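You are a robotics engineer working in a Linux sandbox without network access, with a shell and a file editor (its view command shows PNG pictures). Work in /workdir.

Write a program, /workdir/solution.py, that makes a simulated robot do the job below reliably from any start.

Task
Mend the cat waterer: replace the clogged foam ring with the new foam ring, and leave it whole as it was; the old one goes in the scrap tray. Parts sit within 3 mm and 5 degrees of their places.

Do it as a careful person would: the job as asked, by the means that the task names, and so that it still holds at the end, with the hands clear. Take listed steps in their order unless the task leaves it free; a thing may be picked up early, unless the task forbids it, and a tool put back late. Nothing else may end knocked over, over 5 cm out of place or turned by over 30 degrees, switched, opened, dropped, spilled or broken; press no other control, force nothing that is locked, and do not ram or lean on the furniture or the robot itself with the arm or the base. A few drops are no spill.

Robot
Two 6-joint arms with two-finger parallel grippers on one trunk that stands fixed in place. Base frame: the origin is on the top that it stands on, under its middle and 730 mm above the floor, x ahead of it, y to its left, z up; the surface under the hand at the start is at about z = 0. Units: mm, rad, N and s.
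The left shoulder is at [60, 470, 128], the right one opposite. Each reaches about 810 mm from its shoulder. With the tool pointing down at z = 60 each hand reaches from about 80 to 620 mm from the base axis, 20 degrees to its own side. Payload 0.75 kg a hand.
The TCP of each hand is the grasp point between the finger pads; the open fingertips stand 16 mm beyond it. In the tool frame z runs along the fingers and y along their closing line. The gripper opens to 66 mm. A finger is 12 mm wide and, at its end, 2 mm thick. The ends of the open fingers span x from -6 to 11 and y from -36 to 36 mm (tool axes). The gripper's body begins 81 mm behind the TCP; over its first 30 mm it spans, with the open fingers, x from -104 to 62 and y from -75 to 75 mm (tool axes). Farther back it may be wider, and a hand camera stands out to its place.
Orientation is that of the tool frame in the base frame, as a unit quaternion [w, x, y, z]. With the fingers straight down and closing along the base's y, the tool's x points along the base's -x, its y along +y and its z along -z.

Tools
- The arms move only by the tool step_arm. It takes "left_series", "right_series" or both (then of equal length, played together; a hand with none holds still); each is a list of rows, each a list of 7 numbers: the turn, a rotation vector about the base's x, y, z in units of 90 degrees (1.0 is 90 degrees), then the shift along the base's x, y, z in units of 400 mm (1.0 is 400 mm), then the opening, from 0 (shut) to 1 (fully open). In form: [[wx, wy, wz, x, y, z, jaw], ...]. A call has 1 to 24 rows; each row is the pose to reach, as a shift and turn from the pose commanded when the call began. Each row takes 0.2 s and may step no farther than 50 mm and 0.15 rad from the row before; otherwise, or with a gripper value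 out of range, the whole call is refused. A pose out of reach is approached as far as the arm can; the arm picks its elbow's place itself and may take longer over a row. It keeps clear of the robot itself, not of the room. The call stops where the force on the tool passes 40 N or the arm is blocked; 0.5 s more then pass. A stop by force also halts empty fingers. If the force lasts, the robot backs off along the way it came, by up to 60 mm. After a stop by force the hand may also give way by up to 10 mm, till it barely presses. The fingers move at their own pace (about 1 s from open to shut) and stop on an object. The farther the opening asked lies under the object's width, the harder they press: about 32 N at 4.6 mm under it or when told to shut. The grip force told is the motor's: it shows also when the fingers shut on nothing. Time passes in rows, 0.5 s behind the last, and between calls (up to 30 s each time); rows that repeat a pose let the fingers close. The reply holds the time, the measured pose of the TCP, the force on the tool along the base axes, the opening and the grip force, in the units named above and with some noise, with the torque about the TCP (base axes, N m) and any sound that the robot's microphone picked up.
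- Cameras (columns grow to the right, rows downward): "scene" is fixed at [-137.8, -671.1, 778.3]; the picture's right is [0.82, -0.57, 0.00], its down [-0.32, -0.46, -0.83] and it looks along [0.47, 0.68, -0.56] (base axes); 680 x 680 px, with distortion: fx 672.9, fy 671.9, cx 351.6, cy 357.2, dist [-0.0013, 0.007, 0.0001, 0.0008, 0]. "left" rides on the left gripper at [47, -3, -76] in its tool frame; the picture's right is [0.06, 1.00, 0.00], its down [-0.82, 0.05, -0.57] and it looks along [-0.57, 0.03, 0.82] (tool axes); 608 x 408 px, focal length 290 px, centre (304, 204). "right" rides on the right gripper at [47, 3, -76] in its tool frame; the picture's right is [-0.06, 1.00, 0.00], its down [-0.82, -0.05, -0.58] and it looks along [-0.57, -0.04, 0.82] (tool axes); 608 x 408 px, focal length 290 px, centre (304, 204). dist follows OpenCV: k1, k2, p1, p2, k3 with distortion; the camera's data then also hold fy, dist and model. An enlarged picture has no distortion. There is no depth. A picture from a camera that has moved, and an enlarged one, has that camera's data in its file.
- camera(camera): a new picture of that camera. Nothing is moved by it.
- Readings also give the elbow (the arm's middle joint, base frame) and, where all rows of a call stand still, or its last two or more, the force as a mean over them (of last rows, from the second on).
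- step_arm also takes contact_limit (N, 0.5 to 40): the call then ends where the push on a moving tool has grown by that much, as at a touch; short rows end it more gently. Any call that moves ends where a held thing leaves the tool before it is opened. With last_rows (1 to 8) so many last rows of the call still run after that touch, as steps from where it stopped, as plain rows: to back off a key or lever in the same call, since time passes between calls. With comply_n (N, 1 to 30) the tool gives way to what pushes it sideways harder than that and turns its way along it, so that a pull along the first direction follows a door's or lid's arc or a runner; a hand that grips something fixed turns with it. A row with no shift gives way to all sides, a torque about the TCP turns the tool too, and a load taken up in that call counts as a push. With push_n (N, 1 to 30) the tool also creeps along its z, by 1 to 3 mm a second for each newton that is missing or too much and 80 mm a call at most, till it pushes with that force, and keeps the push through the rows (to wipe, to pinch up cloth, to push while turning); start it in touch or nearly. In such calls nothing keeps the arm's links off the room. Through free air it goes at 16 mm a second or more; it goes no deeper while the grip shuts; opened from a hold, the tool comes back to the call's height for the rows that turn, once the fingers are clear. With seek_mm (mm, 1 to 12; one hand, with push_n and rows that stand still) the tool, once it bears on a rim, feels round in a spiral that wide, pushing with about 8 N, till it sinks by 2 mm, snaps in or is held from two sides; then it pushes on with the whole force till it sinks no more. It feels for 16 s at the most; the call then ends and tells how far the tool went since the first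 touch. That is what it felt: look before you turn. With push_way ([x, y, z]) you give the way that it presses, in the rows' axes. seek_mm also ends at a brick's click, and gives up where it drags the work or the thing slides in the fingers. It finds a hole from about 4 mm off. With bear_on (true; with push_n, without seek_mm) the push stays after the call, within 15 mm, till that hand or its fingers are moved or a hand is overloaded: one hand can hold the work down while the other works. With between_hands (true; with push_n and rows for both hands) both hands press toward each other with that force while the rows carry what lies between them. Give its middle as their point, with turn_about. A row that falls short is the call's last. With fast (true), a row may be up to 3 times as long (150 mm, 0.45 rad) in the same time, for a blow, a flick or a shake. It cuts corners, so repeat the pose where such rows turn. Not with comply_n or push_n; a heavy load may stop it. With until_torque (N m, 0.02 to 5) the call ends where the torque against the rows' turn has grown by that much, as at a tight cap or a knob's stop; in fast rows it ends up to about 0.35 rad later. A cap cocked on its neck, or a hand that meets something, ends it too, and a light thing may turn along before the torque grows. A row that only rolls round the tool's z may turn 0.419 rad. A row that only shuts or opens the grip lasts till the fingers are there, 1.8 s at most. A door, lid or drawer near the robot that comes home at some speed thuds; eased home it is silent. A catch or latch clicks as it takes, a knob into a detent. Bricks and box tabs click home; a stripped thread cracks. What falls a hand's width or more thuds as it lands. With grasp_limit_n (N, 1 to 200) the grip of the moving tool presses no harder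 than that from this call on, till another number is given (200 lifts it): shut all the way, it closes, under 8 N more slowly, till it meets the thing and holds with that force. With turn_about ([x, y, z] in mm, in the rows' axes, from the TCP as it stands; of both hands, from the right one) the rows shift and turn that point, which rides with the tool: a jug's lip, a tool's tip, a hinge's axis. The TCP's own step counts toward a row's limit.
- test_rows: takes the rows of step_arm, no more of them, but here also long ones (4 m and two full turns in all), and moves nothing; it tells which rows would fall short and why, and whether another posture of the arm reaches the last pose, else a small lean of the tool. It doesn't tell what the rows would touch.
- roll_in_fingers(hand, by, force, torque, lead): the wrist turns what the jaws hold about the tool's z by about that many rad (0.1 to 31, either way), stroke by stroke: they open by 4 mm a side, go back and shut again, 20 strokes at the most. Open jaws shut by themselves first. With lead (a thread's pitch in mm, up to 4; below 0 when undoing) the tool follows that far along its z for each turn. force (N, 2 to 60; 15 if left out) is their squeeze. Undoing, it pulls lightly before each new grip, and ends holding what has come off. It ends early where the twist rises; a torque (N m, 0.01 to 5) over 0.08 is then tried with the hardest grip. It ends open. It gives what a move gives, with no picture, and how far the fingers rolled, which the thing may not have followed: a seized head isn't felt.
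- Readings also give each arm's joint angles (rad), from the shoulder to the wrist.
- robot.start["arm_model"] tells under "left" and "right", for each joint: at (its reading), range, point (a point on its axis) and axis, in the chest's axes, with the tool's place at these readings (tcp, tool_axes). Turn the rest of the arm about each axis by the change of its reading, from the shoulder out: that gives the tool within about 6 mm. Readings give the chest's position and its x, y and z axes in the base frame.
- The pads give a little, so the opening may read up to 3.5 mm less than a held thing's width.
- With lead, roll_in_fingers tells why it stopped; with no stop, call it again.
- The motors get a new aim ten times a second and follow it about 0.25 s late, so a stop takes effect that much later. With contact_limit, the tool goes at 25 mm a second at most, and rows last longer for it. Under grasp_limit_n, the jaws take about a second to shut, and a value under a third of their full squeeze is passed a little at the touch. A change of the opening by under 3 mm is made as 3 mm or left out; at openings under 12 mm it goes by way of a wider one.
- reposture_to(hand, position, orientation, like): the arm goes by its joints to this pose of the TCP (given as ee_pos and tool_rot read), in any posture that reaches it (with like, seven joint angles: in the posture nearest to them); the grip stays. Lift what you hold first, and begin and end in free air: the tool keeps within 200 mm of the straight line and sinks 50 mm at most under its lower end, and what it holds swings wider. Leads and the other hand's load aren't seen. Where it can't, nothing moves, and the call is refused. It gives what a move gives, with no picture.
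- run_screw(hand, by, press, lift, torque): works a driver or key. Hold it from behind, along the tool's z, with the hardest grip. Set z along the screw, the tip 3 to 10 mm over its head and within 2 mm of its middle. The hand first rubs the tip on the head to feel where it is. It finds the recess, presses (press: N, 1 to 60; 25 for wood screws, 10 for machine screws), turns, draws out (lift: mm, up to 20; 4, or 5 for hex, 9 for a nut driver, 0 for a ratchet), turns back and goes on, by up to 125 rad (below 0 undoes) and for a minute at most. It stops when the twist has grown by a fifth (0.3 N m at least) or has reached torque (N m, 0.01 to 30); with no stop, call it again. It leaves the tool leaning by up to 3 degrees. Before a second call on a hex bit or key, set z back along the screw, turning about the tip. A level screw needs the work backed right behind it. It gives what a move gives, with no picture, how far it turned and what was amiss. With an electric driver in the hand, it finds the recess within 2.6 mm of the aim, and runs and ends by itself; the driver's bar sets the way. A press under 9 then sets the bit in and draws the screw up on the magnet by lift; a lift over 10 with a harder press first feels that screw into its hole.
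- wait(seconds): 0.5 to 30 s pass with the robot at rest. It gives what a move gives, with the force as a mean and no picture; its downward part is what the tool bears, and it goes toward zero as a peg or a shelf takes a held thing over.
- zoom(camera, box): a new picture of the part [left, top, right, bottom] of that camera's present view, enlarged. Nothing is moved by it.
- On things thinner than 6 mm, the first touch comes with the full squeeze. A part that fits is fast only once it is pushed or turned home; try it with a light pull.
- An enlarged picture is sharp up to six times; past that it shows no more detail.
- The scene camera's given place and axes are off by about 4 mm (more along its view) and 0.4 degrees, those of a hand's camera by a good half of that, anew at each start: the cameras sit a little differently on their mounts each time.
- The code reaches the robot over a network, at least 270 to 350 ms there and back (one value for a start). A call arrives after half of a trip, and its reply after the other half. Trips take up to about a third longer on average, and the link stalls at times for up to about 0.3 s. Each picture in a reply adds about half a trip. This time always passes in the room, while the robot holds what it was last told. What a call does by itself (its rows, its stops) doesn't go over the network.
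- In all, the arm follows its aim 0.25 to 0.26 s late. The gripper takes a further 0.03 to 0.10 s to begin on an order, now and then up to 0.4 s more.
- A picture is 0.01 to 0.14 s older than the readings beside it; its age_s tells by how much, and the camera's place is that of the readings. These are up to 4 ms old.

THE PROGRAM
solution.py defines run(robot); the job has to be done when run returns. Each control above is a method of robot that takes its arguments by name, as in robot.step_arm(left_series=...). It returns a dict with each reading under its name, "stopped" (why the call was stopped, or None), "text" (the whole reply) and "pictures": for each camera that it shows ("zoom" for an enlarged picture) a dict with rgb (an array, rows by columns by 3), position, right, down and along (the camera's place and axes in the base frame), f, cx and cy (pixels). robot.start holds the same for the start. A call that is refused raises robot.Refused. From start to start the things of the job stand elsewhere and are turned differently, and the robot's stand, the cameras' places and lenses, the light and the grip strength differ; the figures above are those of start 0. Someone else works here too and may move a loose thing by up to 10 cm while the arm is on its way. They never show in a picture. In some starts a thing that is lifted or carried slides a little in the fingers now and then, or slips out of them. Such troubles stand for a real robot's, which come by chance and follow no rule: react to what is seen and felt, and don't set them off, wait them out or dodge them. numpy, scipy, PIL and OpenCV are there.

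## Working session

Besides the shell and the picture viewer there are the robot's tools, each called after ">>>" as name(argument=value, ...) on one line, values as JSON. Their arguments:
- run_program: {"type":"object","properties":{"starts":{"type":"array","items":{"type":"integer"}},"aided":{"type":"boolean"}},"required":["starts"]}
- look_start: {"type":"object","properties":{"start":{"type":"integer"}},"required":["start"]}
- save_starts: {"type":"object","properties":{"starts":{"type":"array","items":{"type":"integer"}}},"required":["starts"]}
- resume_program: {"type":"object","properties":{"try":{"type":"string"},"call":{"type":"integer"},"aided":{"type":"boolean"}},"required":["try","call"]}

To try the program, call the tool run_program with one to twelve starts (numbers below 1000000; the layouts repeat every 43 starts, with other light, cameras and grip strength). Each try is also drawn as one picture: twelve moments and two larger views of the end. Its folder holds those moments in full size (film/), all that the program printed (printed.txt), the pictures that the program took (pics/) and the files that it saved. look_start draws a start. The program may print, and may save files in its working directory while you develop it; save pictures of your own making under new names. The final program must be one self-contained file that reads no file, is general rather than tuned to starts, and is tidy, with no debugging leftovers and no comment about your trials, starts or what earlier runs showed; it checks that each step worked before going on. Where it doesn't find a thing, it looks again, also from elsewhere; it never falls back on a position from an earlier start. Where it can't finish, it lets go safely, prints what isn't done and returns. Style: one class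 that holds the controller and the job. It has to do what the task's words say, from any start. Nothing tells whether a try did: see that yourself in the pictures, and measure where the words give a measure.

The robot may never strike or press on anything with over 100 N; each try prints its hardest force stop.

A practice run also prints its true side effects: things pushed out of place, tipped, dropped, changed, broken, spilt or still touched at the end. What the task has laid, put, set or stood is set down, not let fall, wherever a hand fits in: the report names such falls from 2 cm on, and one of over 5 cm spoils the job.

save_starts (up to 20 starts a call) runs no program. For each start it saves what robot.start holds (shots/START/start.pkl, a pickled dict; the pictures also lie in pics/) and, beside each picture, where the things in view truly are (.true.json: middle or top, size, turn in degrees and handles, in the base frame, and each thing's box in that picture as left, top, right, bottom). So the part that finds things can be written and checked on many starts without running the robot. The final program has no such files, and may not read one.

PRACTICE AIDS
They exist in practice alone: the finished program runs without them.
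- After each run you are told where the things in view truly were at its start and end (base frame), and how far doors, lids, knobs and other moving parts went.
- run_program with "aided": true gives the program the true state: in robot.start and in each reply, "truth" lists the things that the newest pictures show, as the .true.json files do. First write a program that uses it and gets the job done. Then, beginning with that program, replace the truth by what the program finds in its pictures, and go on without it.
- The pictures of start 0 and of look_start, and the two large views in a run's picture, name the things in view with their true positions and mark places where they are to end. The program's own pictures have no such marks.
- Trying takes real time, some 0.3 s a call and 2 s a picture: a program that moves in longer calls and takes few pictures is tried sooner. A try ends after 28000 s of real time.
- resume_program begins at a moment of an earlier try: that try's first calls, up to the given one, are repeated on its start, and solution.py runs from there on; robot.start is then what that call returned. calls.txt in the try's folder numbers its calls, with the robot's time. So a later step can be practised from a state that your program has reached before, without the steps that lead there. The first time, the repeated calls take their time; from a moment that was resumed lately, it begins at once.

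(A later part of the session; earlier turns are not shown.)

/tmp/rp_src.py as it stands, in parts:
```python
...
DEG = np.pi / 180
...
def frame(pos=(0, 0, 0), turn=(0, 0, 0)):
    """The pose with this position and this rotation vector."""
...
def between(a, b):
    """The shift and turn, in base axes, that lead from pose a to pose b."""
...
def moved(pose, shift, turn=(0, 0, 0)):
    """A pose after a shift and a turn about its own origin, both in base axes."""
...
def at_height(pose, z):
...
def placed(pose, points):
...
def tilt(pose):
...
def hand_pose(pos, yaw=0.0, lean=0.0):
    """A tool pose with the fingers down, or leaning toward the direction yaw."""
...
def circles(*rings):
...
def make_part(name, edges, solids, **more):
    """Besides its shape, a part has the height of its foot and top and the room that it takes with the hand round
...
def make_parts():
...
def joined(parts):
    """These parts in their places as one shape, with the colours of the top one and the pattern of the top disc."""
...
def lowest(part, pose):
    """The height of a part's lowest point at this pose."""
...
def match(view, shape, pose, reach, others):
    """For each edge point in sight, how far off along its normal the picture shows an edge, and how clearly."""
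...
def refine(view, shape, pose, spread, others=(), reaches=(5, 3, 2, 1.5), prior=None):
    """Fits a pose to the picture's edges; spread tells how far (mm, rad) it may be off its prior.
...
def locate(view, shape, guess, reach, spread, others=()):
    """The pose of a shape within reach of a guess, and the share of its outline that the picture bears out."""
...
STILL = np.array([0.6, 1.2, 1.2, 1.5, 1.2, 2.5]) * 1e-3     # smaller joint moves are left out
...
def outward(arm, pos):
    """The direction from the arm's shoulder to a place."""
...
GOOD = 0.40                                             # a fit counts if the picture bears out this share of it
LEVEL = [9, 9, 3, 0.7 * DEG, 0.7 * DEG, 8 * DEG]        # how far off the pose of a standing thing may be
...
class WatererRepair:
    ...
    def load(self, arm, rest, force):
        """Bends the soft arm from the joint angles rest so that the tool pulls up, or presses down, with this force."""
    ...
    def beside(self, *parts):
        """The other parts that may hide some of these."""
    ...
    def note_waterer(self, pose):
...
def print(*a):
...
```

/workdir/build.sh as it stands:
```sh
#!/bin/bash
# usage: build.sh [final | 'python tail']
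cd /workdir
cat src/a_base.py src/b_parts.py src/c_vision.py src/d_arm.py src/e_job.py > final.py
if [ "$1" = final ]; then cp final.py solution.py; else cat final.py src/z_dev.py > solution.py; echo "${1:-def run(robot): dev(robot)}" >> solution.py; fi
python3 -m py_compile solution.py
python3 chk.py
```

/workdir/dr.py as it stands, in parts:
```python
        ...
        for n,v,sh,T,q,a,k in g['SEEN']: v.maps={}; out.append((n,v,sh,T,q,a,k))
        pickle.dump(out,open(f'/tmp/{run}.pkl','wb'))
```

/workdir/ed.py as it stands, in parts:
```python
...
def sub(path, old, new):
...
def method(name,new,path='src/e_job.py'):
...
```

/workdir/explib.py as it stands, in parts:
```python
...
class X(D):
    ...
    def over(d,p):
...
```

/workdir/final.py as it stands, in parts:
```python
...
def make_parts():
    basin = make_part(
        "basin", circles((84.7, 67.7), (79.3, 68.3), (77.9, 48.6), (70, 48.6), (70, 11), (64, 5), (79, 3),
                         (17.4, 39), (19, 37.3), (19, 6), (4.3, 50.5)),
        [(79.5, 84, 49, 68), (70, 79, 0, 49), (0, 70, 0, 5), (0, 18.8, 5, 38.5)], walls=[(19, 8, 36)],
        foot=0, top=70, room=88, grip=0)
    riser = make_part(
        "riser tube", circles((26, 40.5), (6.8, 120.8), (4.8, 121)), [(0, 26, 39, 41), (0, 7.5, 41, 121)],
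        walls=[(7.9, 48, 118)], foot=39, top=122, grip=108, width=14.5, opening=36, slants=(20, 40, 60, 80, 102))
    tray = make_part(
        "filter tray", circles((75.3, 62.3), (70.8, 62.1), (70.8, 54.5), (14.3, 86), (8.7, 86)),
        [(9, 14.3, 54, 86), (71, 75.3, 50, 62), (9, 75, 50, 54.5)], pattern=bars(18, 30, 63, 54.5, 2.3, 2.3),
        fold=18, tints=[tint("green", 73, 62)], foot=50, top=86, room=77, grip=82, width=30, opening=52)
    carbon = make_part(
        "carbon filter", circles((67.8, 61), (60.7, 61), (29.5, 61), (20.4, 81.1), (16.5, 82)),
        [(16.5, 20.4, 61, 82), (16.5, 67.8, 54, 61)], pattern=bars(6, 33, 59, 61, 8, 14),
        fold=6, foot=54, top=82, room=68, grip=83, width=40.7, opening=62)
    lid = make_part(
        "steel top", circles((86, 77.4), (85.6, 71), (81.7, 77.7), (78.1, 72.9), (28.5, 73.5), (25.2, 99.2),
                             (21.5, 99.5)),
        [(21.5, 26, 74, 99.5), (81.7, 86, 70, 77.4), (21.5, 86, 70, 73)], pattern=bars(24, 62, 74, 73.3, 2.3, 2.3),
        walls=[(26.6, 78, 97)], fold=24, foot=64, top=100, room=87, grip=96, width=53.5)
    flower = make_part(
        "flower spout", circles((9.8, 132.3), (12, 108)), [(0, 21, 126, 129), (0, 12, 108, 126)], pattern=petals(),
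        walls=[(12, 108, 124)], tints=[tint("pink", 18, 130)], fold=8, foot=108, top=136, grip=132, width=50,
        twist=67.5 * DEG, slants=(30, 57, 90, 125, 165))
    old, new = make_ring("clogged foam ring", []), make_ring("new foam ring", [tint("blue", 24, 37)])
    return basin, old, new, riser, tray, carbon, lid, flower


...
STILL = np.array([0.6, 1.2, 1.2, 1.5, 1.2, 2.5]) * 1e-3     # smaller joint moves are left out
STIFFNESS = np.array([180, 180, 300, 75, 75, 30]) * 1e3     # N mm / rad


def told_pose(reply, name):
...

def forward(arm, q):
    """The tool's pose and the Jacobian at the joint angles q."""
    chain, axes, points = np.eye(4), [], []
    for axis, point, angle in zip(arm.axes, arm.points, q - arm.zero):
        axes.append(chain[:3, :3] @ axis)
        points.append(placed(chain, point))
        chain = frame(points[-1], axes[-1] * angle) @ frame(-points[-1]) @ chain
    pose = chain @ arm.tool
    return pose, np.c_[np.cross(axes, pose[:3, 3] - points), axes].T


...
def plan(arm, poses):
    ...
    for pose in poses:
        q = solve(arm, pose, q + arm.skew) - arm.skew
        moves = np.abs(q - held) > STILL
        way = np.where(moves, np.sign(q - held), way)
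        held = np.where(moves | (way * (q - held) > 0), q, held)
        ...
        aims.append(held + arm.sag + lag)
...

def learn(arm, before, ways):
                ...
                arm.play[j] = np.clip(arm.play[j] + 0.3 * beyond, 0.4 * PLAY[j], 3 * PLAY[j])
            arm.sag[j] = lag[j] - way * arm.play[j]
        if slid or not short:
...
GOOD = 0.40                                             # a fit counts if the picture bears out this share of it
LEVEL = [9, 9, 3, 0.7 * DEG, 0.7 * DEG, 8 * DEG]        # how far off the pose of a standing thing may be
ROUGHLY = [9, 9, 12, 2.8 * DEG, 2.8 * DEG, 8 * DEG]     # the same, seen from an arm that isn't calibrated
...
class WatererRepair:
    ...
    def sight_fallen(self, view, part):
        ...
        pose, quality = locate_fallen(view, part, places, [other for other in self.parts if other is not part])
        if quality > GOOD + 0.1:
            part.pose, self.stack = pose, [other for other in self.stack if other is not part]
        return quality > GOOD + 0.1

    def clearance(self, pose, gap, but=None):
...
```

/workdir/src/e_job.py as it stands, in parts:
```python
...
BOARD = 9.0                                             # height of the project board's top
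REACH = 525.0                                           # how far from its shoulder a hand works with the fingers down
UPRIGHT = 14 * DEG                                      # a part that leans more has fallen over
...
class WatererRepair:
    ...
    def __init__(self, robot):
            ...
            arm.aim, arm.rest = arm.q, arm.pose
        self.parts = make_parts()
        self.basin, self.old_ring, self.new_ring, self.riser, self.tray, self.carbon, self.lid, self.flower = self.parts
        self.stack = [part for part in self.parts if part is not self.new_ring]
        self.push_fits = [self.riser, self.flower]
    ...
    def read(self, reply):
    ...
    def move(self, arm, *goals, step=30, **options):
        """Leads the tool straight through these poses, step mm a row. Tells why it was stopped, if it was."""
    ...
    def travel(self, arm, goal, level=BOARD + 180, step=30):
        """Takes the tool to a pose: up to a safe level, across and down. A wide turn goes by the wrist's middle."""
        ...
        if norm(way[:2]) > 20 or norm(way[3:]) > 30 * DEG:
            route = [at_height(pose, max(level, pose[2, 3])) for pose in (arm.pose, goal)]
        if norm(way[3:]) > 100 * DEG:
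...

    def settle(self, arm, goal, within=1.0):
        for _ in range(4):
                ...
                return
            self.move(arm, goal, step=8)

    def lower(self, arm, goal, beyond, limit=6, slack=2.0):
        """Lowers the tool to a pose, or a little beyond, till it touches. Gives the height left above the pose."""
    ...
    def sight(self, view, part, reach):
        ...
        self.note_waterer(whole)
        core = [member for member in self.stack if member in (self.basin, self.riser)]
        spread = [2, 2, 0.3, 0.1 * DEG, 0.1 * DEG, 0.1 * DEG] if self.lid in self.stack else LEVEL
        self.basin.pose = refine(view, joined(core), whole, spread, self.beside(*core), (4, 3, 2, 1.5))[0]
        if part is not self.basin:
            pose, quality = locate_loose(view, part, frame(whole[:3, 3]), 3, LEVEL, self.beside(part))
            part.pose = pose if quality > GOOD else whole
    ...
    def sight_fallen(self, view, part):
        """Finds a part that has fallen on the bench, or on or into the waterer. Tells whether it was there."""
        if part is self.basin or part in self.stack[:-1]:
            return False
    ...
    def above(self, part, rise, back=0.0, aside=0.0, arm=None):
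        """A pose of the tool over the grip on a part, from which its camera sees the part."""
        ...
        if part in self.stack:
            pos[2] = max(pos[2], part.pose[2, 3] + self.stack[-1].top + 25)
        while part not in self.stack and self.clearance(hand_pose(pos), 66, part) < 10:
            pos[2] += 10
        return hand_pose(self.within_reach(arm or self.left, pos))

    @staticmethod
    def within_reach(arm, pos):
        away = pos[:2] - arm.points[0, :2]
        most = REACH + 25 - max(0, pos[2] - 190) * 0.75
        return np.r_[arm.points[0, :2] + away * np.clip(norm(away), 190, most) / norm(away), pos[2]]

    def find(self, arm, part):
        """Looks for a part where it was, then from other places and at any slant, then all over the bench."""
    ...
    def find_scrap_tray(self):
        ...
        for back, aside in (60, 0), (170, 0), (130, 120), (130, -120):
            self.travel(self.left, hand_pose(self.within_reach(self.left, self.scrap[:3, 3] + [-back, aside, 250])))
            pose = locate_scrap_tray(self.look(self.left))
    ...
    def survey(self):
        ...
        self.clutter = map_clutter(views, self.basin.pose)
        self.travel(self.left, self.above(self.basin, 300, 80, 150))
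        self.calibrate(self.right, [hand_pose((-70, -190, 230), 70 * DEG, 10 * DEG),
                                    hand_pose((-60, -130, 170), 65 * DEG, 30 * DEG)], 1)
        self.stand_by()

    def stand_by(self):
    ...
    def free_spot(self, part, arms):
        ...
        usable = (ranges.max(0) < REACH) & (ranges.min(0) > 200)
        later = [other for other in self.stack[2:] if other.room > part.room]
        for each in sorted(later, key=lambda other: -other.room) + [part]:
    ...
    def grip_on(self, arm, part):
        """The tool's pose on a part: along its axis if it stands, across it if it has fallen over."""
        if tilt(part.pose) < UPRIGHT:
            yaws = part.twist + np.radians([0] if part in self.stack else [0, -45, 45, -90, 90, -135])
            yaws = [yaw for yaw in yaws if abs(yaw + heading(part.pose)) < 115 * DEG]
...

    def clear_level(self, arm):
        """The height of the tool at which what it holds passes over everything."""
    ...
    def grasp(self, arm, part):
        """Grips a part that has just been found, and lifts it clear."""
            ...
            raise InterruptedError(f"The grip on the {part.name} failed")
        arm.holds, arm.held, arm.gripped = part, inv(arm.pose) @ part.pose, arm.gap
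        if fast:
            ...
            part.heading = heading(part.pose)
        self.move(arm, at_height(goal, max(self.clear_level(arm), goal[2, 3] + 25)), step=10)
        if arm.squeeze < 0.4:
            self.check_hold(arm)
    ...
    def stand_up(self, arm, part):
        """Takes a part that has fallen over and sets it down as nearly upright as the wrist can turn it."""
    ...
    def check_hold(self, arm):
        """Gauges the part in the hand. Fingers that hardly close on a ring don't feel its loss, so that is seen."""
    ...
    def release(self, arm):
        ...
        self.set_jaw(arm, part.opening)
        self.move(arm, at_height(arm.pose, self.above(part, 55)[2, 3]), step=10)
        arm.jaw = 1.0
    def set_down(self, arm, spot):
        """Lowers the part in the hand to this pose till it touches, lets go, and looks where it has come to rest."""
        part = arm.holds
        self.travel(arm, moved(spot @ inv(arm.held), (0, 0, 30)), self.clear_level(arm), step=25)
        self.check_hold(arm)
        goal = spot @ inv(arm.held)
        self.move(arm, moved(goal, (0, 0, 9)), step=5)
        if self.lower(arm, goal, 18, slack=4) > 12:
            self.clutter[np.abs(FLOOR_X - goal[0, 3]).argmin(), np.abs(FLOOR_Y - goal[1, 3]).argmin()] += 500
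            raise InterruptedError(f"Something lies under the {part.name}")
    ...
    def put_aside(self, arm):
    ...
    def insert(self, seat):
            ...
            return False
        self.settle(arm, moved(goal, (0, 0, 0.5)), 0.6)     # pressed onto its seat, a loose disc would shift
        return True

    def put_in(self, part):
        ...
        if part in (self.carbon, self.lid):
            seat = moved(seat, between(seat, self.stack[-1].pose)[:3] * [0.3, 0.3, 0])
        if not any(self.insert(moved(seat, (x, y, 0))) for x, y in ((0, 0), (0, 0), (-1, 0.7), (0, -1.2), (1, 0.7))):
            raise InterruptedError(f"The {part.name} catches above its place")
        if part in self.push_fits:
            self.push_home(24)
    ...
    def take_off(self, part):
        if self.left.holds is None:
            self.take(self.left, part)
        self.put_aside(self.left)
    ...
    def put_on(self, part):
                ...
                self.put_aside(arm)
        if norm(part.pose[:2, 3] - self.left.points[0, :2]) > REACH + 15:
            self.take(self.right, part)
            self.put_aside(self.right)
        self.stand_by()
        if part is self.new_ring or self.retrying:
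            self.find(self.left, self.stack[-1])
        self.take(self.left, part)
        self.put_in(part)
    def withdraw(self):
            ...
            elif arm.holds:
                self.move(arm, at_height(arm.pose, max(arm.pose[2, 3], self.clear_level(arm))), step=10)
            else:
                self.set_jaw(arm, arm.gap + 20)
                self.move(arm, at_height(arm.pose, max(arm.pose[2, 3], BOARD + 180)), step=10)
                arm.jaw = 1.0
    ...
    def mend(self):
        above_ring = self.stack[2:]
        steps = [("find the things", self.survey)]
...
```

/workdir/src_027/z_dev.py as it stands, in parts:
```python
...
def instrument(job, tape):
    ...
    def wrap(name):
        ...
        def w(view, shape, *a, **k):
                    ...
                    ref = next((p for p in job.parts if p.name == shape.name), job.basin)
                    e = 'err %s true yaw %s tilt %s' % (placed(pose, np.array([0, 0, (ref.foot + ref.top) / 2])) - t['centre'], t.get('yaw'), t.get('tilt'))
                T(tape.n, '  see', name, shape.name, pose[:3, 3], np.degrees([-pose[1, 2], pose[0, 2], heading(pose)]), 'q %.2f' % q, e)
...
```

```bash
cd /workdir && cp -r src src_029 && python3 - <<'E'
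from ed import *
# ---- reach
sub(D,'''def forward(arm, q):''','''def distance(arm, pose):
    return norm(pose[:2, 3] - arm.points[0, :2])


def within_reach(arm, pose):
    """A tool pose, shifted level toward or away from the shoulder till the arm reaches it with a bent elbow."""
    wrist = placed(pose, np.array([0, 0, -HAND])) - arm.points[1]
    out = norm(wrist[:2])
    return moved(pose, wrist * [1, 1, 0] * (np.clip(out, 190, np.sqrt(STRETCH ** 2 - wrist[2] ** 2)) / out - 1))


def forward(arm, q):''')
sub(D,"# N mm / rad\n","# N mm / rad\nHAND, STRETCH = 200.0, 592.0                                # from wrist to TCP, and at most from shoulder to wrist\n")
sub(D,'''        moves = np.abs(q - held) > STILL
''','''        if q[2] < min(0.35, arm.q[2] - 0.02):       # a straight elbow can't be steered
            raise InterruptedError(f"The {arm.name} arm does not reach that far")
        moves = np.abs(q - held) > STILL
''')
sub(D,"arm.sag[j] = lag[j] - way * arm.play[j]","arm.sag[j] = np.clip(lag[j] - way * arm.play[j], -0.08, 0.08)")
sub(E,"route = [at_height(pose, max(level, pose[2, 3])) for pose in (arm.pose, goal)]","route = [within_reach(arm, at_height(pose, max(level, pose[2, 3]))) for pose in (arm.pose, goal)]")
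sub(E,"        return hand_pose(self.within_reach(arm or self.left, pos))\n","        return within_reach(arm or self.left, hand_pose(pos))\n")
sub(E,'''    @staticmethod
    def within_reach(arm, pos):
        away = pos[:2] - arm.points[0, :2]
        most = REACH + 25 - max(0, pos[2] - 190) * 0.75
        return np.r_[arm.points[0, :2] + away * np.clip(norm(away), 190, most) / norm(away), pos[2]]

''','')
sub(E,"hand_pose(self.within_reach(self.left, self.scrap[:3, 3] + [-back, aside, 250]))","within_reach(self.left, hand_pose(self.scrap[:3, 3] + [-back, aside, 250]))")
sub(E,'''    def settle(self, arm, goal, within=1.0):''','''    def rise(self, arm, level, pose=None):
        """Raises the tool to a level, over this pose or else over the one that it has."""
        pose = arm.pose if pose is None else pose
        self.move(arm, within_reach(arm, at_height(pose, max(level, pose[2, 3]))), step=10)

    def settle(self, arm, goal, within=1.0, **options):''')
sub(E,"            self.move(arm, goal, step=8)\n","            self.move(arm, goal, step=8, **options)\n")
sub(E,"        self.move(arm, at_height(goal, max(self.clear_level(arm), goal[2, 3] + 25)), step=10)\n","        self.rise(arm, self.clear_level(arm), moved(goal, (0, 0, 25)))\n")
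sub(E,"self.move(arm, at_height(arm.pose, max(arm.pose[2, 3], self.clear_level(arm))), step=10)","self.rise(arm, self.clear_level(arm))")
sub(E,"self.move(arm, at_height(arm.pose, max(arm.pose[2, 3], BOARD + 180)), step=10)","self.rise(arm, BOARD + 180)")
sub(E,"self.move(arm, at_height(arm.pose, self.above(part, 55)[2, 3]), step=10)","self.rise(arm, self.above(part, 55)[2, 3])")
sub(E,"        self.settle(arm, moved(goal, (0, 0, 0.5)), 0.6)     # pressed onto its seat, a loose disc would shift\n",
"        self.settle(arm, moved(goal, (0, 0, 0.5)), 0.6, contact_limit=10)      # pressed down, a loose disc would shift\n")
# ---- far parts
sub(E,'''        """The tool's pose on a part: along its axis if it stands, across it if it has fallen over."""
        if tilt(part.pose) < UPRIGHT:
''','''        """The tool's pose on a part: along its axis if it stands, leaning out if it stands far off, and across it
        if it has fallen over."""
        beyond = distance(arm, part.pose) - REACH
        if tilt(part.pose) < UPRIGHT and beyond > 15:
            point, lean = placed(part.pose, np.array([0, 0, part.grip])), np.arcsin(min(0.6, beyond / HAND))
            grips = [hand_pose(point, outward(arm, point) + yaw * DEG, lean) for yaw in (0, 20, -20, 40, -40)]
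        elif tilt(part.pose) < UPRIGHT:
''')
method('take','''
    def nearest(self, part):
        """The left arm if it reaches a part with the fingers down, else the nearer one."""
        return min(self.arms, key=lambda arm: max(distance(arm, part.pose), REACH + 15))

    def take(self, part):
        """Finds a part, stands it up or brings it nearer if need be, and lifts it with the left hand."""
        for _ in range(6):
            arm = self.nearest(part)
            arm.jaw = 1.0
            self.make_way_for(arm)
            self.find(arm, part)
            if arm is not self.nearest(part):
                continue
            if tilt(part.pose) > UPRIGHT:
                print(f"The {part.name} has fallen over.")
                self.stand_up(arm, part)
                continue
            near = distance(self.left, part.pose) < REACH + 15
            self.grasp(arm, part)
            if near:
                return
            self.put_aside(arm)
        raise InterruptedError(f"The {part.name} does not stand within reach")
''')
method('stand_by','''
    def make_way_for(self, arm):
        """Takes the other hand to where it waits."""
        if arm is self.left:
            other, goal = self.right, hand_pose((-50, -330, 230), 85 * DEG, 30 * DEG)
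        else:
            other, goal = self.left, hand_pose((-80, 150, 300))
        other.jaw, goal = 1.0, moved(goal, self.basin.pose[:3, 3])
        if norm(between(other.pose, goal)[:3]) > 40:
            self.travel(other, goal)
''')
sub(E,"        self.travel(self.left, self.above(self.basin, 300, 80, 150))\n","        self.make_way_for(self.right)\n")
s=open(E).read().replace("self.stand_by()","self.make_way_for(self.left)").replace("self.take(self.left, ","self.take("); open(E,'w').write(s)
sub(E,'''        if norm(part.pose[:2, 3] - self.left.points[0, :2]) > REACH + 15:
            self.take(self.right, part)
            self.put_aside(self.right)
        self.make_way_for(self.left)
        if part is self.new_ring or self.retrying:
''','''        if part is self.new_ring or self.retrying:
            self.make_way_for(self.left)
''')
# ---- ring grip
sub(E,'''        arm.holds, arm.held, arm.gripped = part''','''        arm.jaw = min(arm.jaw, arm.gap / 66)    # fingers that went past the opening asked must not go back to it
        arm.holds, arm.held, arm.gripped = part''')
# ---- spots
sub(E,"later = [other for other in self.stack[2:] if other.room > part.room]","later = [other for other in self.stack[1:] if other.room > part.room and self.old_ring in self.stack]")
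# ---- pump
sub(B,'''        "basin", circles((84.7, 67.7), (79.3, 68.3), (77.9, 48.6), (70, 48.6), (70, 11), (64, 5), (79, 3),
                         (17.4, 39), (19, 37.3), (19, 6), (4.3, 50.5)),
        [(79.5, 84, 49, 68), (70, 79, 0, 49), (0, 70, 0, 5), (0, 18.8, 5, 38.5)], walls=[(19, 8, 36)],
        foot=0, top=70, room=88, grip=0)
''','''        "basin", circles((84.7, 67.7), (79.3, 68.3), (77.9, 48.6), (70, 48.6), (70, 11), (64, 5), (79, 3)),
        [(79.5, 84, 49, 68), (70, 79, 0, 49), (0, 70, 0, 5)], foot=0, top=70, room=88, grip=0)
    pump = make_part(
        "pump", circles((17.4, 39), (19, 37.3), (19, 6), (4.3, 50.5)), [(0, 18.8, 6, 38.5)], walls=[(19, 8, 36)],
        foot=6, top=51, grip=0)
''')
sub(B,"return basin, old, new, riser","return basin, pump, old, new, riser")
sub(E,'''        self.parts = make_parts()
        self.basin, self.old_ring, self.new_ring, self.riser, self.tray, self.carbon, self.lid, self.flower = self.parts
''','''        self.parts = list(make_parts())
        self.basin, self.pump, self.old_ring, self.new_ring = self.parts[:4]
        self.riser, self.tray, self.carbon, self.lid, self.flower = self.parts[4:]
''')
sub(E,"if member in (self.basin, self.riser)]","if member in (self.basin, self.pump, self.riser)]")
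sub(E,'''        if part is not self.basin:
            pose, quality = locate_loose''','''        if part not in (self.basin, self.pump):
            pose, quality = locate_loose''')
sub(E,"        if part is self.basin or part in self.stack[:-1]:","        if part in (self.basin, self.pump) or part in self.stack[:-1]:")
sub(E,"above_ring = self.stack[2:]","above_ring = self.parts[4:]")
sub(E,"pos[2] = max(pos[2], part.pose[2, 3] + self.stack[-1].top + 25)","pos[2] = max(pos[2], part.pose[2, 3] + self.stack[-1].top + 25, self.basin.pose[2, 3] + 70)")
method('clear_level','''
    def unseen(self, arm):
        """How far the pump may hang below the part in the hand: the riser tube can draw it out, and hides it."""
        return self.riser.foot - self.pump.foot if arm.holds is self.riser else 0

    def note_pump(self):
        """From now on, takes the riser tube and the pump on it as one part."""
        both = joined([self.pump, self.riser])
        vars(self.riser).update(edges=both.edges, solids=both.solids, walls=both.walls, foot=self.pump.foot)
        self.stack.remove(self.pump)
        self.parts.remove(self.pump)

    def clear_level(self, arm):
        """The height of the tool at which what it holds passes over everything."""
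        hangs = arm.pose[2, 3] - lowest(arm.holds, arm.pose @ arm.held) + self.unseen(arm) / 2
        return BOARD + (136 if self.riser in self.stack else 100) + hangs
''')
sub(E,'''        part = arm.holds
        self.travel(arm, moved(spot @ inv(arm.held), (0, 0, 30)), self.clear_level(arm), step=25)
        self.check_hold(arm)
        goal = spot @ inv(arm.held)
        self.move(arm, moved(goal, (0, 0, 9)), step=5)
        if self.lower(arm, goal, 18, slack=4) > 12:
''','''        part, unseen = arm.holds, self.unseen(arm)
        self.travel(arm, moved(spot @ inv(arm.held), (0, 0, 30 + unseen)), self.clear_level(arm), step=25)
        self.check_hold(arm)
        goal = spot @ inv(arm.held)
        self.move(arm, moved(goal, (0, 0, 9 + unseen)), step=5)
        left = self.lower(arm, goal, 18, slack=4)
        if unseen and left > unseen - 16:
            self.note_pump()
        elif left > 12:
''')
sub(E,'''            seat = moved(seat, between(seat, self.stack[-1].pose)[:3] * [0.3, 0.3, 0])
''','''            seat = moved(seat, between(seat, self.stack[-1].pose)[:3] * [0.3, 0.3, 0])
        if part is self.riser and self.pump not in self.stack:      # the pump has to pass through the ring
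            seat = moved(seat, between(seat, self.new_ring.pose)[:3] * [1, 1, 0])
''')
E
./build.sh; sed -n '/def sight(/,/def sight_fallen/p' src/e_job.py
```

```text
    def sight(self, view, part, reach):
        """Finds a part in a view, within reach of where it was, and notes its pose. Tells whether it was there."""
        if part not in self.stack:
            spread = LEVEL if tilt(part.pose) < UPRIGHT else FALLEN
            pose, quality = locate_loose(view, part, part.pose, reach, spread, self.beside(part))
            if quality > GOOD:
                part.pose = pose
            return quality > GOOD
        whole, quality = locate(view, joined(self.stack), frame(self.basin.pose[:3, 3]), reach, LEVEL)
        if quality < GOOD:
            return False
        self.note_waterer(whole)
        core = [member for member in self.stack if member in (self.basin, self.pump, self.riser)]
        spread = [2, 2, 0.3, 0.1 * DEG, 0.1 * DEG, 0.1 * DEG] if self.lid in self.stack else LEVEL
        self.basin.pose = refine(view, joined(core), whole, spread, self.beside(*core), (4, 3, 2, 1.5))[0]
        if part not in (self.basin, self.pump):
            pose, quality = locate_loose(view, part, frame(whole[:3, 3]), 3, LEVEL, self.beside(part))
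            part.pose = pose if quality > GOOD else whole
        return quality > GOOD

    def sight_fallen(self, view, part):
```

```bash
cd /workdir && python3 - <<'E'
from ed import *
sub(E,", self.basin.pose[2, 3] + 70)",")")
exec(open('lib.py').read())
S=pickle.load(open('/tmp/029_start27.pkl','rb'))
basin,pump,old,*_=make_parts()
for n in (135,137,139,146,154,156):
    v=[e for e in S if e[0]==n][0][1]; v.maps={}
    if n in (135,137,154,156):
        print(n,[ (np.round(p[:3,3],1),round(q,2)) for p,q in (locate(v,joined(st),frame((361,140,8)),15,LEVEL) for st in ([basin,old],[basin]))])
    P=frame((362,138,7.5))
    out=[]
    for r in np.arange(13,20,1.0):
        sh=make_part('s',circles((r,6)),[])
        p,q=refine(v,sh,P,[4,4,0.1,1e-4,1e-4,1e-4],[(old.solids,frame((363,138.8,7.2)))],(8,5,3,2,1.5))
        out.append((r,np.round(p[:2,3],1).tolist(),round(q,2)))
    print(n,out)
# per-circle support of the basin in normal runs
import itertools
for run,ns in (('029_start27',(135,137,154)),('028_start13',(226,243))):
    S=pickle.load(open(f'/tmp/{run}.pkl','rb'))
    for n in ns:
        e=[e for e in S if e[0]==n][0]; v=e[1]; v.maps={}
        res=[]
        for c in ((84.7, 67.7), (79.3, 68.3), (77.9, 48.6), (70, 48.6), (70, 11), (64, 5), (79, 3)):
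            pts,nn,off,cl=match(v,make_part('c',circles(c),basin.solids),e[3],1.5,[])
            res.append((len(pts),round(float((np.minimum(1,2*cl)*np.exp(-(off/0.8)**2)).mean()),2) if len(pts) else 0))
        print(run,n,res)
E
```

```text
135 [(array([359.1, 141.9,   8.3]), np.float64(0.44)), (array([359. , 141.9,   8.3]), np.float64(0.56))]
135 [(np.float64(13.0), [362.0, 138.0], 0.0), (np.float64(14.0), [362.0, 138.0], 0.0), (np.float64(15.0), [362.0, 138.0], 0.0), (np.float64(16.0), [362.0, 138.0], 0.0), (np.float64(17.0), [362.0, 138.0], 0.0), (np.float64(18.0), [362.0, 138.0], 0.0), (np.float64(19.0), [362.0, 138.0], 0.0)]
137 [(array([364.3, 138.5,   6.8]), np.float64(0.32)), (array([360.4, 142.5,   8. ]), np.float64(0.61))]
137 [(np.float64(13.0), [362.0, 138.0], 0.0), (np.float64(14.0), [362.0, 138.0], 0.0), (np.float64(15.0), [362.0, 138.0], 0.0), (np.float64(16.0), [362.0, 138.0], 0.0), (np.float64(17.0), [362.0, 138.0], 0.0), (np.float64(18.0), [362.0, 138.0], 0.0), (np.float64(19.0), [362.0, 138.0], 0.0)]
139 [(np.float64(13.0), [363.2, 136.6], np.float64(0.24)), (np.float64(14.0), [362.6, 137.7], np.float64(0.27)), (np.float64(15.0), [360.9, 138.1], np.float64(0.22)), (np.float64(16.0), [361.1, 139.0], 0.0), (np.float64(17.0), [363.5, 135.1], 0.0), (np.float64(18.0), [363.9, 136.5], 0.0), (np.float64(19.0), [362.0, 138.0], 0.0)]
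146 [(np.float64(13.0), [359.0, 136.0], np.float64(0.24)), (np.float64(14.0), [360.5, 136.9], np.float64(0.25)), (np.float64(15.0), [362.6, 138.3], np.float64(0.28)), (np.float64(16.0), [363.5, 138.0], np.float64(0.21)), (np.float64(17.0), [362.7, 134.6], np.float64(0.21)), (np.float64(18.0), [364.0, 135.0], np.float64(0.2)), (np.float64(19.0), [365.3, 135.3], np.float64(0.24))]
154 [(array([362.4, 136.8,   7.3]), np.float64(0.34)), (array([359., 142.,   8.]), np.float64(0.55))]
154 [(np.float64(13.0), [362.0, 138.0], 0.0), (np.float64(14.0), [362.0, 138.0], 0.0), (np.float64(15.0), [362.0, 138.0], 0.0), (np.float64(16.0), [362.0, 138.0], 0.0), (np.float64(17.0), [362.0, 138.0], 0.0), (np.float64(18.0), [362.0, 138.0], 0.0), (np.float64(19.0), [362.0, 138.0], 0.0)]
156 [(array([364. , 137.1,   6.2]), np.float64(0.34)), (array([360.1, 142.2,   8. ]), np.float64(0.63))]
156 [(np.float64(13.0), [362.0, 138.0], 0.0), (np.float64(14.0), [362.0, 138.0], 0.0), (np.float64(15.0), [362.0, 138.0], 0.0), (np.float64(16.0), [362.0, 138.0], 0.0), (np.float64(17.0), [362.0, 138.0], 0.0), (np.float64(18.0), [362.0, 138.0], 0.0), (np.float64(19.0), [362.0, 138.0], 0.0)]
029_start27 135 [(72, 0.19), (72, 0.25), (54, 0.21), (86, 0.14), (55, 0.13), (63, 0.13), (24, 0.03)]
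029_start27 137 [(90, 0.2), (96, 0.21), (83, 0.22), (110, 0.22), (75, 0.16), (91, 0.17), (17, 0.35)]
029_start27 154 [(73, 0.18), (73, 0.21), (57, 0.3), (88, 0.2), (57, 0.1), (66, 0.11), (21, 0.05)]
028_start13 226 [(66, 0.58), (78, 0.59), (84, 0.76), (84, 0.78), (74, 0.67), (95, 0.72), (7, 0.1)]
028_start13 243 [(67, 0.56), (78, 0.59), (82, 0.76), (82, 0.77), (71, 0.72), (93, 0.71), (11, 0.32)]
```

```bash
cd /workdir && python3 - <<'E'
from ed import *
sub(E,'''        whole, quality = locate(view, joined(self.stack), frame(self.basin.pose[:3, 3]), reach, LEVEL)
        if quality < GOOD:
            return False
        self.note_waterer(whole)
        core = [member for member in self.stack if member in (self.basin, self.pump, self.riser)]
''','''        core = [member for member in self.stack if member in (self.basin, self.pump, self.riser)]
        centred = len(core) > 1     # without the pump, a ring may stand anywhere in the basin
        shape = joined(self.stack if centred else core)
        whole, quality = locate(view, shape, frame(self.basin.pose[:3, 3]), reach, LEVEL)
        if quality < GOOD:
            return False
        self.note_waterer(whole)
''')
sub(E,"frame(whole[:3, 3]), 3, LEVEL, self.beside(part))","frame(whole[:3, 3]), 3 if centred else 40, LEVEL,\n                                         self.beside(part))")
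sub(E,"        if quality > GOOD + 0.1:\n","        if quality > SURE:\n")
sub(E,"        return quality > GOOD + 0.1\n","        return quality > SURE\n")
sub(E,"LEVEL = [9","SURE = 0.60                                             # the same, for a part that may lie anyhow\nLEVEL = [9")
E
./build.sh; n=$(grep -n "DROP riser" runs/028_start14/trace.txt | cut -d: -f1); sed -n "$n,\$p" runs/028_start14/trace.txt | grep -v "withdraw\|settle\|waterer" | sed 's/put_on\///; s/true yaw/ty/; s/  */ /g; s/stops so far.*//' | cut -c1-150 | head -24
```

```text
!! DROP riser tube (0, 0, 35, 62, 25)
220 L take/grasp/set_jaw [392.7 621.7 88.8] F [0.4, -0.08, 1.01] gap 65.8 0.2 
221 L take/grasp/move [392.8 625.2 154. ] F [-0.6, 0.2, -1.9] gap 65.8 0.0 
!! The riser tube slipped from the fingers.
226 L find/travel/move [335.7 160.2 126.5] F [0.3, -0.7, 1.7] gap 65.8 0.2 
227 see locate new foam ring [354.9 151.4 7. ] [ 0. 0.3 -0. ] q 0.80 err [-4.9 2.4 -2. ] ty 128.0 tilt 0
228 L take/find/travel/move [367.8 639. 169.4] F [0.1, -0.2, 1.8] gap 65.8 0.1 
229 see locate riser tube [394.7 653.3 -30.8] [ 0. -0.1 48.7] q 0.14 err [35.6 17.3 31.7] ty -75.0 tilt 102
229 see locate riser tube [395.6 654.6 -35.2] [ 0.6 0.5 48.7] q 0.19 err [37.3 17.8 27.3] ty -75.0 tilt 102
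229 see locate riser tube [470. 724.2 -29.1] [ 0. 0.1 48.7] q 0.20 err [111.1 88.1 33.4] ty -75.0 tilt 102
229 see locate riser tube [468. 725.2 -30.3] [ 0.5 1.7 48.8] q 0.25 err [111.3 88.4 32.2] ty -75.0 tilt 102
230 L take/find/travel/move [339.3 645.1 247.5] F [0.4, -0.4, -2.3] gap 65.8 0.0 
231 see locate riser tube [399.8 629.7 -30.1] [-0. -0. 48.7] q 0.12 err [40.8 -6.2 32.4] ty -75.0 tilt 102
231 see locate riser tube [398.3 629.5 -27.1] [-0.1 0.6 48.7] q 0.14 err [40.2 -6.4 35.4] ty -75.0 tilt 102
231 see locate riser tube [287.6 686.7 -30. ] [-0. -0.2 48.7] q 0.39 err [-71.7 50.7 32.5] ty -75.0 tilt 102
231 see locate riser tube [287.6 686.8 -30. ] [-0. -0.2 48.6] q 0.41 err [-71.7 50.8 32.5] ty -75.0 tilt 102
231 see locate_fallen riser tube [408.4 691.6 30.8] [ 41.3 -37.4 8.4] q 0.67 err [-3.2 -2.4 -6.1] ty -75.0 tilt 102
!! The riser tube has fallen over.
233 L take/stand_up/grasp/travel/move [369.4 645.4 67. ] F [-2.3, -6.0, 21.9] gap 65.3 0.0 
234 see locate riser tube [404.5 692.1 35.7] [ 41.3 -37.2 8.6] q 0.74 err [-6.7 -1.8 -2.1] ty -75.0 tilt 102
235 L take/stand_up/grasp/travel/move [373.6 645. 65.9] F [0.6, -1.9, 6.2] gap 65.5 0.0 row 1 (left hand): the force on the tool passed its limit at 
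!! The left hand met something on its way.
241 L find/travel/move [315.2 153. 126.9] F [-0.1, -1.0, 1.3] gap 65.8 0.2 
242 see locate new foam ring [355. 151.1 7.2] [-0.1 0.2 0. ] q 0.79 err [-4.9 2.1 -1.8] ty 128.0 tilt 0
```

>>> run_program(starts=[27,18,21,26], aided=true)

```text
start 27: the program ran to its end; ended at 642 s after 327 calls; force stops 0; side effects: none; picture: runs/030_start27/film.png
truly, at the start (base frame, mm): new foam ring middle [263.0, -99.0, 25.0], turned 158.0 degrees; filter tray middle [360.0, 150.0, 77.0], turned -90.0 degrees; carbon filter middle [360.0, 150.0, 77.0], turned -90.0 degrees; steel top middle [360.0, 150.0, 91.0], turned -90.0 degrees; riser tube middle [360.0, 150.0, 90.0], turned -90.0 degrees; flower spout middle [360.0, 150.0, 131.0], turned -90.0 degrees; scrap top [310.0, 420.0, 13.0], turned -90.0 degrees; red shorts middle [304.0, -429.0, 34.0], its own corners (two of the hem, then the upper outer ends) [[258.0, -419.0, 1.0], [267.0, -548.0, 1.0], [371.0, -547.0, 5.0], [397.0, -399.0, 2.0]], the middle of its top edge [324.0, -505.0, 1.0], 18% lying open; waterer basin middle [360.0, 150.0, 44.0], turned -90.0 degrees; scrap tray middle [310.0, 420.0, 22.0], turned -90.0 degrees; grey project board middle [360.0, 150.0, 5.0], turned -90.0 degrees
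truly, at the end (base frame, mm): filter tray middle [358.0, 154.0, 77.0], turned -90.0 degrees; carbon filter middle [359.0, 154.0, 77.0], turned -90.0 degrees; steel top middle [359.0, 154.0, 91.0], turned -90.0 degrees; flower spout middle [357.0, 154.0, 131.0], turned -90.0 degrees; clogged foam ring middle [311.0, 419.0, 29.0], turned -91.0 degrees; scrap top [310.0, 420.0, 13.0], turned -90.0 degrees; red shorts middle [304.0, -429.0, 34.0], its own corners (two of the hem, then the upper outer ends) [[258.0, -419.0, 1.0], [267.0, -548.0, 1.0], [371.0, -547.0, 5.0], [397.0, -399.0, 2.0]], the middle of its top edge [324.0, -505.0, 1.0], 18% lying open; waterer basin middle [357.0, 154.0, 44.0], turned -91.0 degrees; scrap tray middle [310.0, 420.0, 22.0], turned -90.0 degrees; grey project board middle [360.0, 150.0, 5.0], turned -90.0 degrees
The new foam ring is no longer where it was.
The waterer is mended.
calls 327 time 642.1

start 18: the program ran to its end; ended at 523 s after 275 calls; force stops 0; side effects: none; picture: runs/030_start18/film.png
truly, at the start (base frame, mm): new foam ring middle [291.0, 1.0, 25.0], turned 140.0 degrees; filter tray middle [360.0, 150.0, 77.0], turned -90.0 degrees; carbon filter middle [360.0, 150.0, 77.0], turned -90.0 degrees; steel top middle [360.0, 150.0, 91.0], turned -90.0 degrees; riser tube middle [360.0, 150.0, 90.0], turned -90.0 degrees; flower spout middle [360.0, 150.0, 131.0], turned -90.0 degrees; scrap top [310.0, 420.0, 13.0], turned -90.0 degrees; red shorts middle [304.0, -429.0, 34.0], its own corners (two of the hem, then the upper outer ends) [[258.0, -419.0, 1.0], [267.0, -548.0, 1.0], [371.0, -547.0, 5.0], [397.0, -399.0, 2.0]], the middle of its top edge [324.0, -505.0, 1.0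], 18% lying open; scrap tray middle [310.0, 420.0, 22.0], turned -90.0 degrees; waterer basin middle [360.0, 150.0, 44.0], turned -90.0 degrees; grey project board middle [360.0, 150.0, 5.0], turned -90.0 degrees; address label middle [240.0, 660.0, 77.0], turned -90.0 degrees
truly, at the end (base frame, mm): filter tray middle [359.0, 152.0, 77.0], turned -90.0 degrees; carbon filter middle [360.0, 152.0, 77.0], turned -90.0 degrees; steel top middle [360.0, 152.0, 91.0], turned -90.0 degrees; riser tube middle [359.0, 152.0, 90.0], turned -103.0 degrees; flower spout middle [359.0, 152.0, 131.0], turned -89.0 degrees; clogged foam ring middle [307.0, 416.0, 29.0], turned -90.0 degrees; scrap top [310.0, 420.0, 13.0], turned -90.0 degrees; red shorts middle [304.0, -429.0, 34.0], its own corners (two of the hem, then the upper outer ends) [[258.0, -419.0, 1.0], [267.0, -548.0, 1.0], [371.0, -547.0, 5.0], [397.0, -399.0, 2.0]], the middle of its top edge [324.0, -505.0, 1.0], 18% lying open; scrap tray middle [310.0, 420.0, 22.0], turned -90.0 degrees; waterer basin middle [359.0, 152.0, 44.0], turned -90.0 degrees; grey project board middle [360.0, 150.0, 5.0], turned -90.0 degrees; address label middle [240.0, 660.0, 77.0], turned -90.0 degrees
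truly, parts that move: small brown carton right top flap turns from 90 (shut) to 0 (open) degrees: -0 at the start, -0 to -0 on the way, -0 at the end; small brown carton back top flap turns from 90 (shut) to 0 (open) degrees: 0 at the start, 0 to 0 on the way, 0 at the end; small brown carton back wall turns from 90 (shut) to 0 (open) degrees: 178 at the start, 178 to 178 on the way, 178 at the end
The waterer is mended.
calls 275 time 522.8

start 21: the program ran to its end; ended at 564 s after 305 calls; force stops 0; side effects: none; picture: runs/030_start21/film.png
truly, at the start (base frame, mm): new foam ring middle [215.0, -56.0, 25.0], turned -81.0 degrees; filter tray middle [360.0, 150.0, 77.0], turned -90.0 degrees; steel top middle [360.0, 150.0, 91.0], turned -90.0 degrees; flower spout middle [360.0, 150.0, 131.0], turned -90.0 degrees; scrap top [310.0, 420.0, 13.0], turned -90.0 degrees; scrap tray middle [310.0, 420.0, 22.0], turned -90.0 degrees; red shorts middle [304.0, -429.0, 34.0], its own corners (two of the hem, then the upper outer ends) [[258.0, -419.0, 1.0], [267.0, -548.0, 1.0], [371.0, -547.0, 5.0], [397.0, -399.0, 2.0]], the middle of its top edge [324.0, -505.0, 1.0], 18% lying open; address label middle [240.0, 660.0, 77.0], turned -90.0 degrees; label feeder middle [266.0, 660.0, 40.0], turned -90.0 degrees; waterer basin middle [360.0, 150.0, 44.0], turned -90.0 degrees; grey project board middle [360.0, 150.0, 5.0], turned -90.0 degrees; toy fish middle [97.0, 615.0, 13.0], turned -5.0 degrees; cat waterer leaflet middle [657.0, 150.0, 133.0], turned -90.0 degrees
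truly, at the end (base frame, mm): filter tray middle [356.0, 154.0, 77.0], turned -90.0 degrees; carbon filter middle [356.0, 154.0, 77.0], turned -90.0 degrees; steel top middle [357.0, 154.0, 91.0], turned -90.0 degrees; flower spout middle [356.0, 154.0, 131.0], turned -90.0 degrees; clogged foam ring middle [307.0, 417.0, 29.0], turned -92.0 degrees; scrap top [310.0, 420.0, 13.0], turned -90.0 degrees; scrap tray middle [310.0, 420.0, 22.0], turned -90.0 degrees; red shorts middle [304.0, -429.0, 34.0], its own corners (two of the hem, then the upper outer ends) [[258.0, -419.0, 1.0], [267.0, -548.0, 1.0], [371.0, -547.0, 5.0], [397.0, -399.0, 2.0]], the middle of its top edge [324.0, -505.0, 1.0], 18% lying open; address label middle [240.0, 660.0, 77.0], turned -90.0 degrees; label feeder middle [266.0, 660.0, 40.0], turned -90.0 degrees; waterer basin middle [356.0, 154.0, 44.0], turned -90.0 degrees; grey project board middle [360.0, 150.0, 5.0], turned -90.0 degrees; toy fish middle [97.0, 615.0, 13.0], turned -5.0 degrees; cat waterer leaflet middle [657.0, 150.0, 133.0], turned -90.0 degrees
The waterer is mended.
calls 305 time 563.7

start 26: the program ran to its end; ended at 533 s after 285 calls; force stops 0; side effects: none; picture: runs/030_start26/film.png
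truly, at the start (base frame, mm): new foam ring middle [285.0, -63.0, 25.0], turned -143.0 degrees; filter tray middle [360.0, 150.0, 77.0], turned -90.0 degrees; carbon filter middle [360.0, 150.0, 77.0], turned -90.0 degrees; steel top middle [360.0, 150.0, 91.0], turned -90.0 degrees; riser tube middle [360.0, 150.0, 90.0], turned -90.0 degrees; flower spout middle [360.0, 150.0, 131.0], turned -90.0 degrees; scrap top [310.0, 420.0, 13.0], turned -90.0 degrees; scrap tray middle [310.0, 420.0, 22.0], turned -90.0 degrees; red shorts middle [304.0, -429.0, 34.0], its own corners (two of the hem, then the upper outer ends) [[258.0, -419.0, 1.0], [267.0, -548.0, 1.0], [371.0, -547.0, 5.0], [397.0, -399.0, 2.0]], the middle of its top edge [324.0, -505.0, 1.0], 18% lying open; waterer basin middle [360.0, 150.0, 44.0], turned -90.0 degrees; grey project board middle [360.0, 150.0, 5.0], turned -90.0 degrees; cat waterer leaflet middle [657.0, 150.0, 133.0], turned -90.0 degrees; address label middle [240.0, 660.0, 77.0], turned -90.0 degrees; label feeder middle [266.0, 660.0, 40.0], turned -90.0 degrees
truly, at the end (base frame, mm): filter tray middle [360.0, 150.0, 77.0], turned -90.0 degrees; carbon filter middle [361.0, 149.0, 77.0], turned -90.0 degrees; steel top middle [361.0, 149.0, 91.0], turned -90.0 degrees; flower spout middle [360.0, 150.0, 131.0], turned -90.0 degrees; clogged foam ring middle [311.0, 416.0, 29.0], turned -90.0 degrees; scrap top [310.0, 420.0, 13.0], turned -90.0 degrees; scrap tray middle [310.0, 420.0, 22.0], turned -90.0 degrees; red shorts middle [304.0, -429.0, 34.0], its own corners (two of the hem, then the upper outer ends) [[258.0, -419.0, 1.0], [267.0, -548.0, 1.0], [371.0, -547.0, 5.0], [397.0, -399.0, 2.0]], the middle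 of its top edge [324.0, -505.0, 1.0], 18% lying open; waterer basin middle [360.0, 150.0, 44.0], turned -90.0 degrees; grey project board middle [360.0, 150.0, 5.0], turned -90.0 degrees; cat waterer leaflet middle [657.0, 150.0, 133.0], turned -90.0 degrees; address label middle [240.0, 660.0, 77.0], turned -90.0 degrees; label feeder middle [266.0, 660.0, 40.0], turned -90.0 degrees
The waterer is mended.
calls 285 time 532.6
```

```bash
cd /workdir && cat > bm.py <<'E'
import pickle,glob,sys,re,numpy as np
for d in sorted(sum((glob.glob(f'runs/{p}*') for p in sys.argv[1:]),[])):
    L=pickle.load(open(d+'/log.pkl','rb')); W={}
    for l in open(d+'/trace.txt'):
        m=re.match(r'(\d+) ([LR]) (\S+)',l)
        if m: W[int(m[1])]=m[2]+' '+'/'.join(x for x in m[3].split('/')[-3:] if x!='move')
    last=None; out=[]
    for i,(n,k,o) in enumerate(L):
        for t in o.get('truth') or []:
            if 'basin' in t['name']:
                c=np.array(t['centre'][:2])
                if last is not None and np.linalg.norm(c-last)>1.5: out.append(f"{i} {W.get(i,n)} {(c-last).astype(int).tolist()}"); last=c
                if last is None: last=c
    print(d[5:],'; '.join(out))
E
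python3 bm.py 025 026 030; python3 rg.py 030; python3 ev.py 030; grep -n "riser" runs/030_start27/trace.txt | sed 's/  */ /g' | cut -c1-140
```

```text
025_start0 
025_start1 
025_start39 
025_start6 
026_start10 
026_start2 306 L insert/lower [0, 2]
026_start3 203 L put_in/push_home/load [-2, 3]
026_start4 123 L take/pull_loose/load [0, 2]
026_start5 116 L take_off/take [2, -1]
026_start7 
026_start8 
026_start9 
030_start18 182 L put_in/push_home/load [-1, 2]
030_start21 207 L put_in/push_home/load [-4, 4]
030_start26 
030_start27 233 L put_in/push_home/load [-2, 3]
030_start18 
030_start21 
030_start26 
030_start27 
030_start18 foam 0,-1,0 t0 rise 0,0,0 t0 filt 0,0,0 t0 carb 1,0,0 t0 stee 1,0,0 t0 flow 0,0,0 t0
030_start21 foam 0,0,0 t0 rise 0,0,0 t0 filt 0,0,0 t0 carb 0,0,0 t0 stee 1,0,0 t0 flow 0,0,0 t0
030_start26 foam 0,0,0 t0 rise 0,0,0 t0 filt 0,0,0 t0 carb 1,-1,0 t0 stee 1,-1,0 t0 flow 0,0,0 t0
030_start27 foam 0,0,0 t0 rise 0,0,0 t0 filt 1,0,0 t0 carb 2,0,0 t0 stee 2,0,0 t0 flow 0,0,0 t0
113:94 see locate riser tube [360.2 142.4 7.7] [-0.1 0.4 -0. ] q 0.63 err [ 0.7 -7.5 -1.8] true yaw -90.0 tilt 0
122:101 see locate riser tube [359.7 142.5 6.8] [ 0. 0.3 -0. ] q 0.73 err [ 0.2 -7.5 -2.7] true yaw -90.0 tilt 0
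129:108 see locate riser tube [363.5 136.4 28.3] [-1.2 -0.8 0.2] q 0.67 err [-0.6 -7. -2.3] true yaw -91.0 tilt 2
135:114 see locate riser tube [289.6 5.5 35.5] [-0.2 -0.9 0.4] q 0.61 err [-3.8 -6.1 -0. ] true yaw -90.0 tilt 1
141:120 see locate riser tube [289.3 6. 4.1] [-0.2 0.1 0.7] q 0.55 err [ -3.6 -6.7 -15.9] true yaw -91.0 tilt 0
142:120 see locate riser tube [289.4 6. 4.8] [-0.3 -0.1 -0. ] q 0.56 err [ -3.7 -6.7 -15.2] true yaw -91.0 tilt 0
247:215 see locate riser tube [288.6 5.8 6. ] [-0.2 -0.1 0.7] q 0.58 err [ -4.5 -7. -14. ] true yaw -91.0 tilt 0
248:215 see locate riser tube [288.6 5.8 6.5] [-0.2 -0.2 0.7] q 0.58 err [ -4.7 -7. -13.5] true yaw -91.0 tilt 0
250:217 see locate riser tube [289.2 6.3 4.6] [-0.1 0. 0.6] q 0.61 err [ -3.8 -6.6 -15.4] true yaw -91.0 tilt 0
258:225 see locate riser tube [358.7 140.8 62.4] [ 0.3 0.6 -0.7] q 0.58 err [ -0.6 -7.6 -18.6] true yaw -92.0 tilt 0
259:225 see locate riser tube [358.7 140.8 62.3] [ 0.3 0.6 -0.6] q 0.58 err [ -0.6 -7.6 -18.7] true yaw -92.0 tilt 0
273:237 see locate riser tube [358. 146.1 8. ] [-0. 0.2 -0. ] q 0.59 err [ 0.2 -6.9 -18. ] true yaw -93.0 tilt 0
274:237 see locate riser tube [357.9 146.1 7.9] [-0.1 0.3 -0. ] q 0.59 err [ 0.2 -6.9 -18.1] true yaw -93.0 tilt 0
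```

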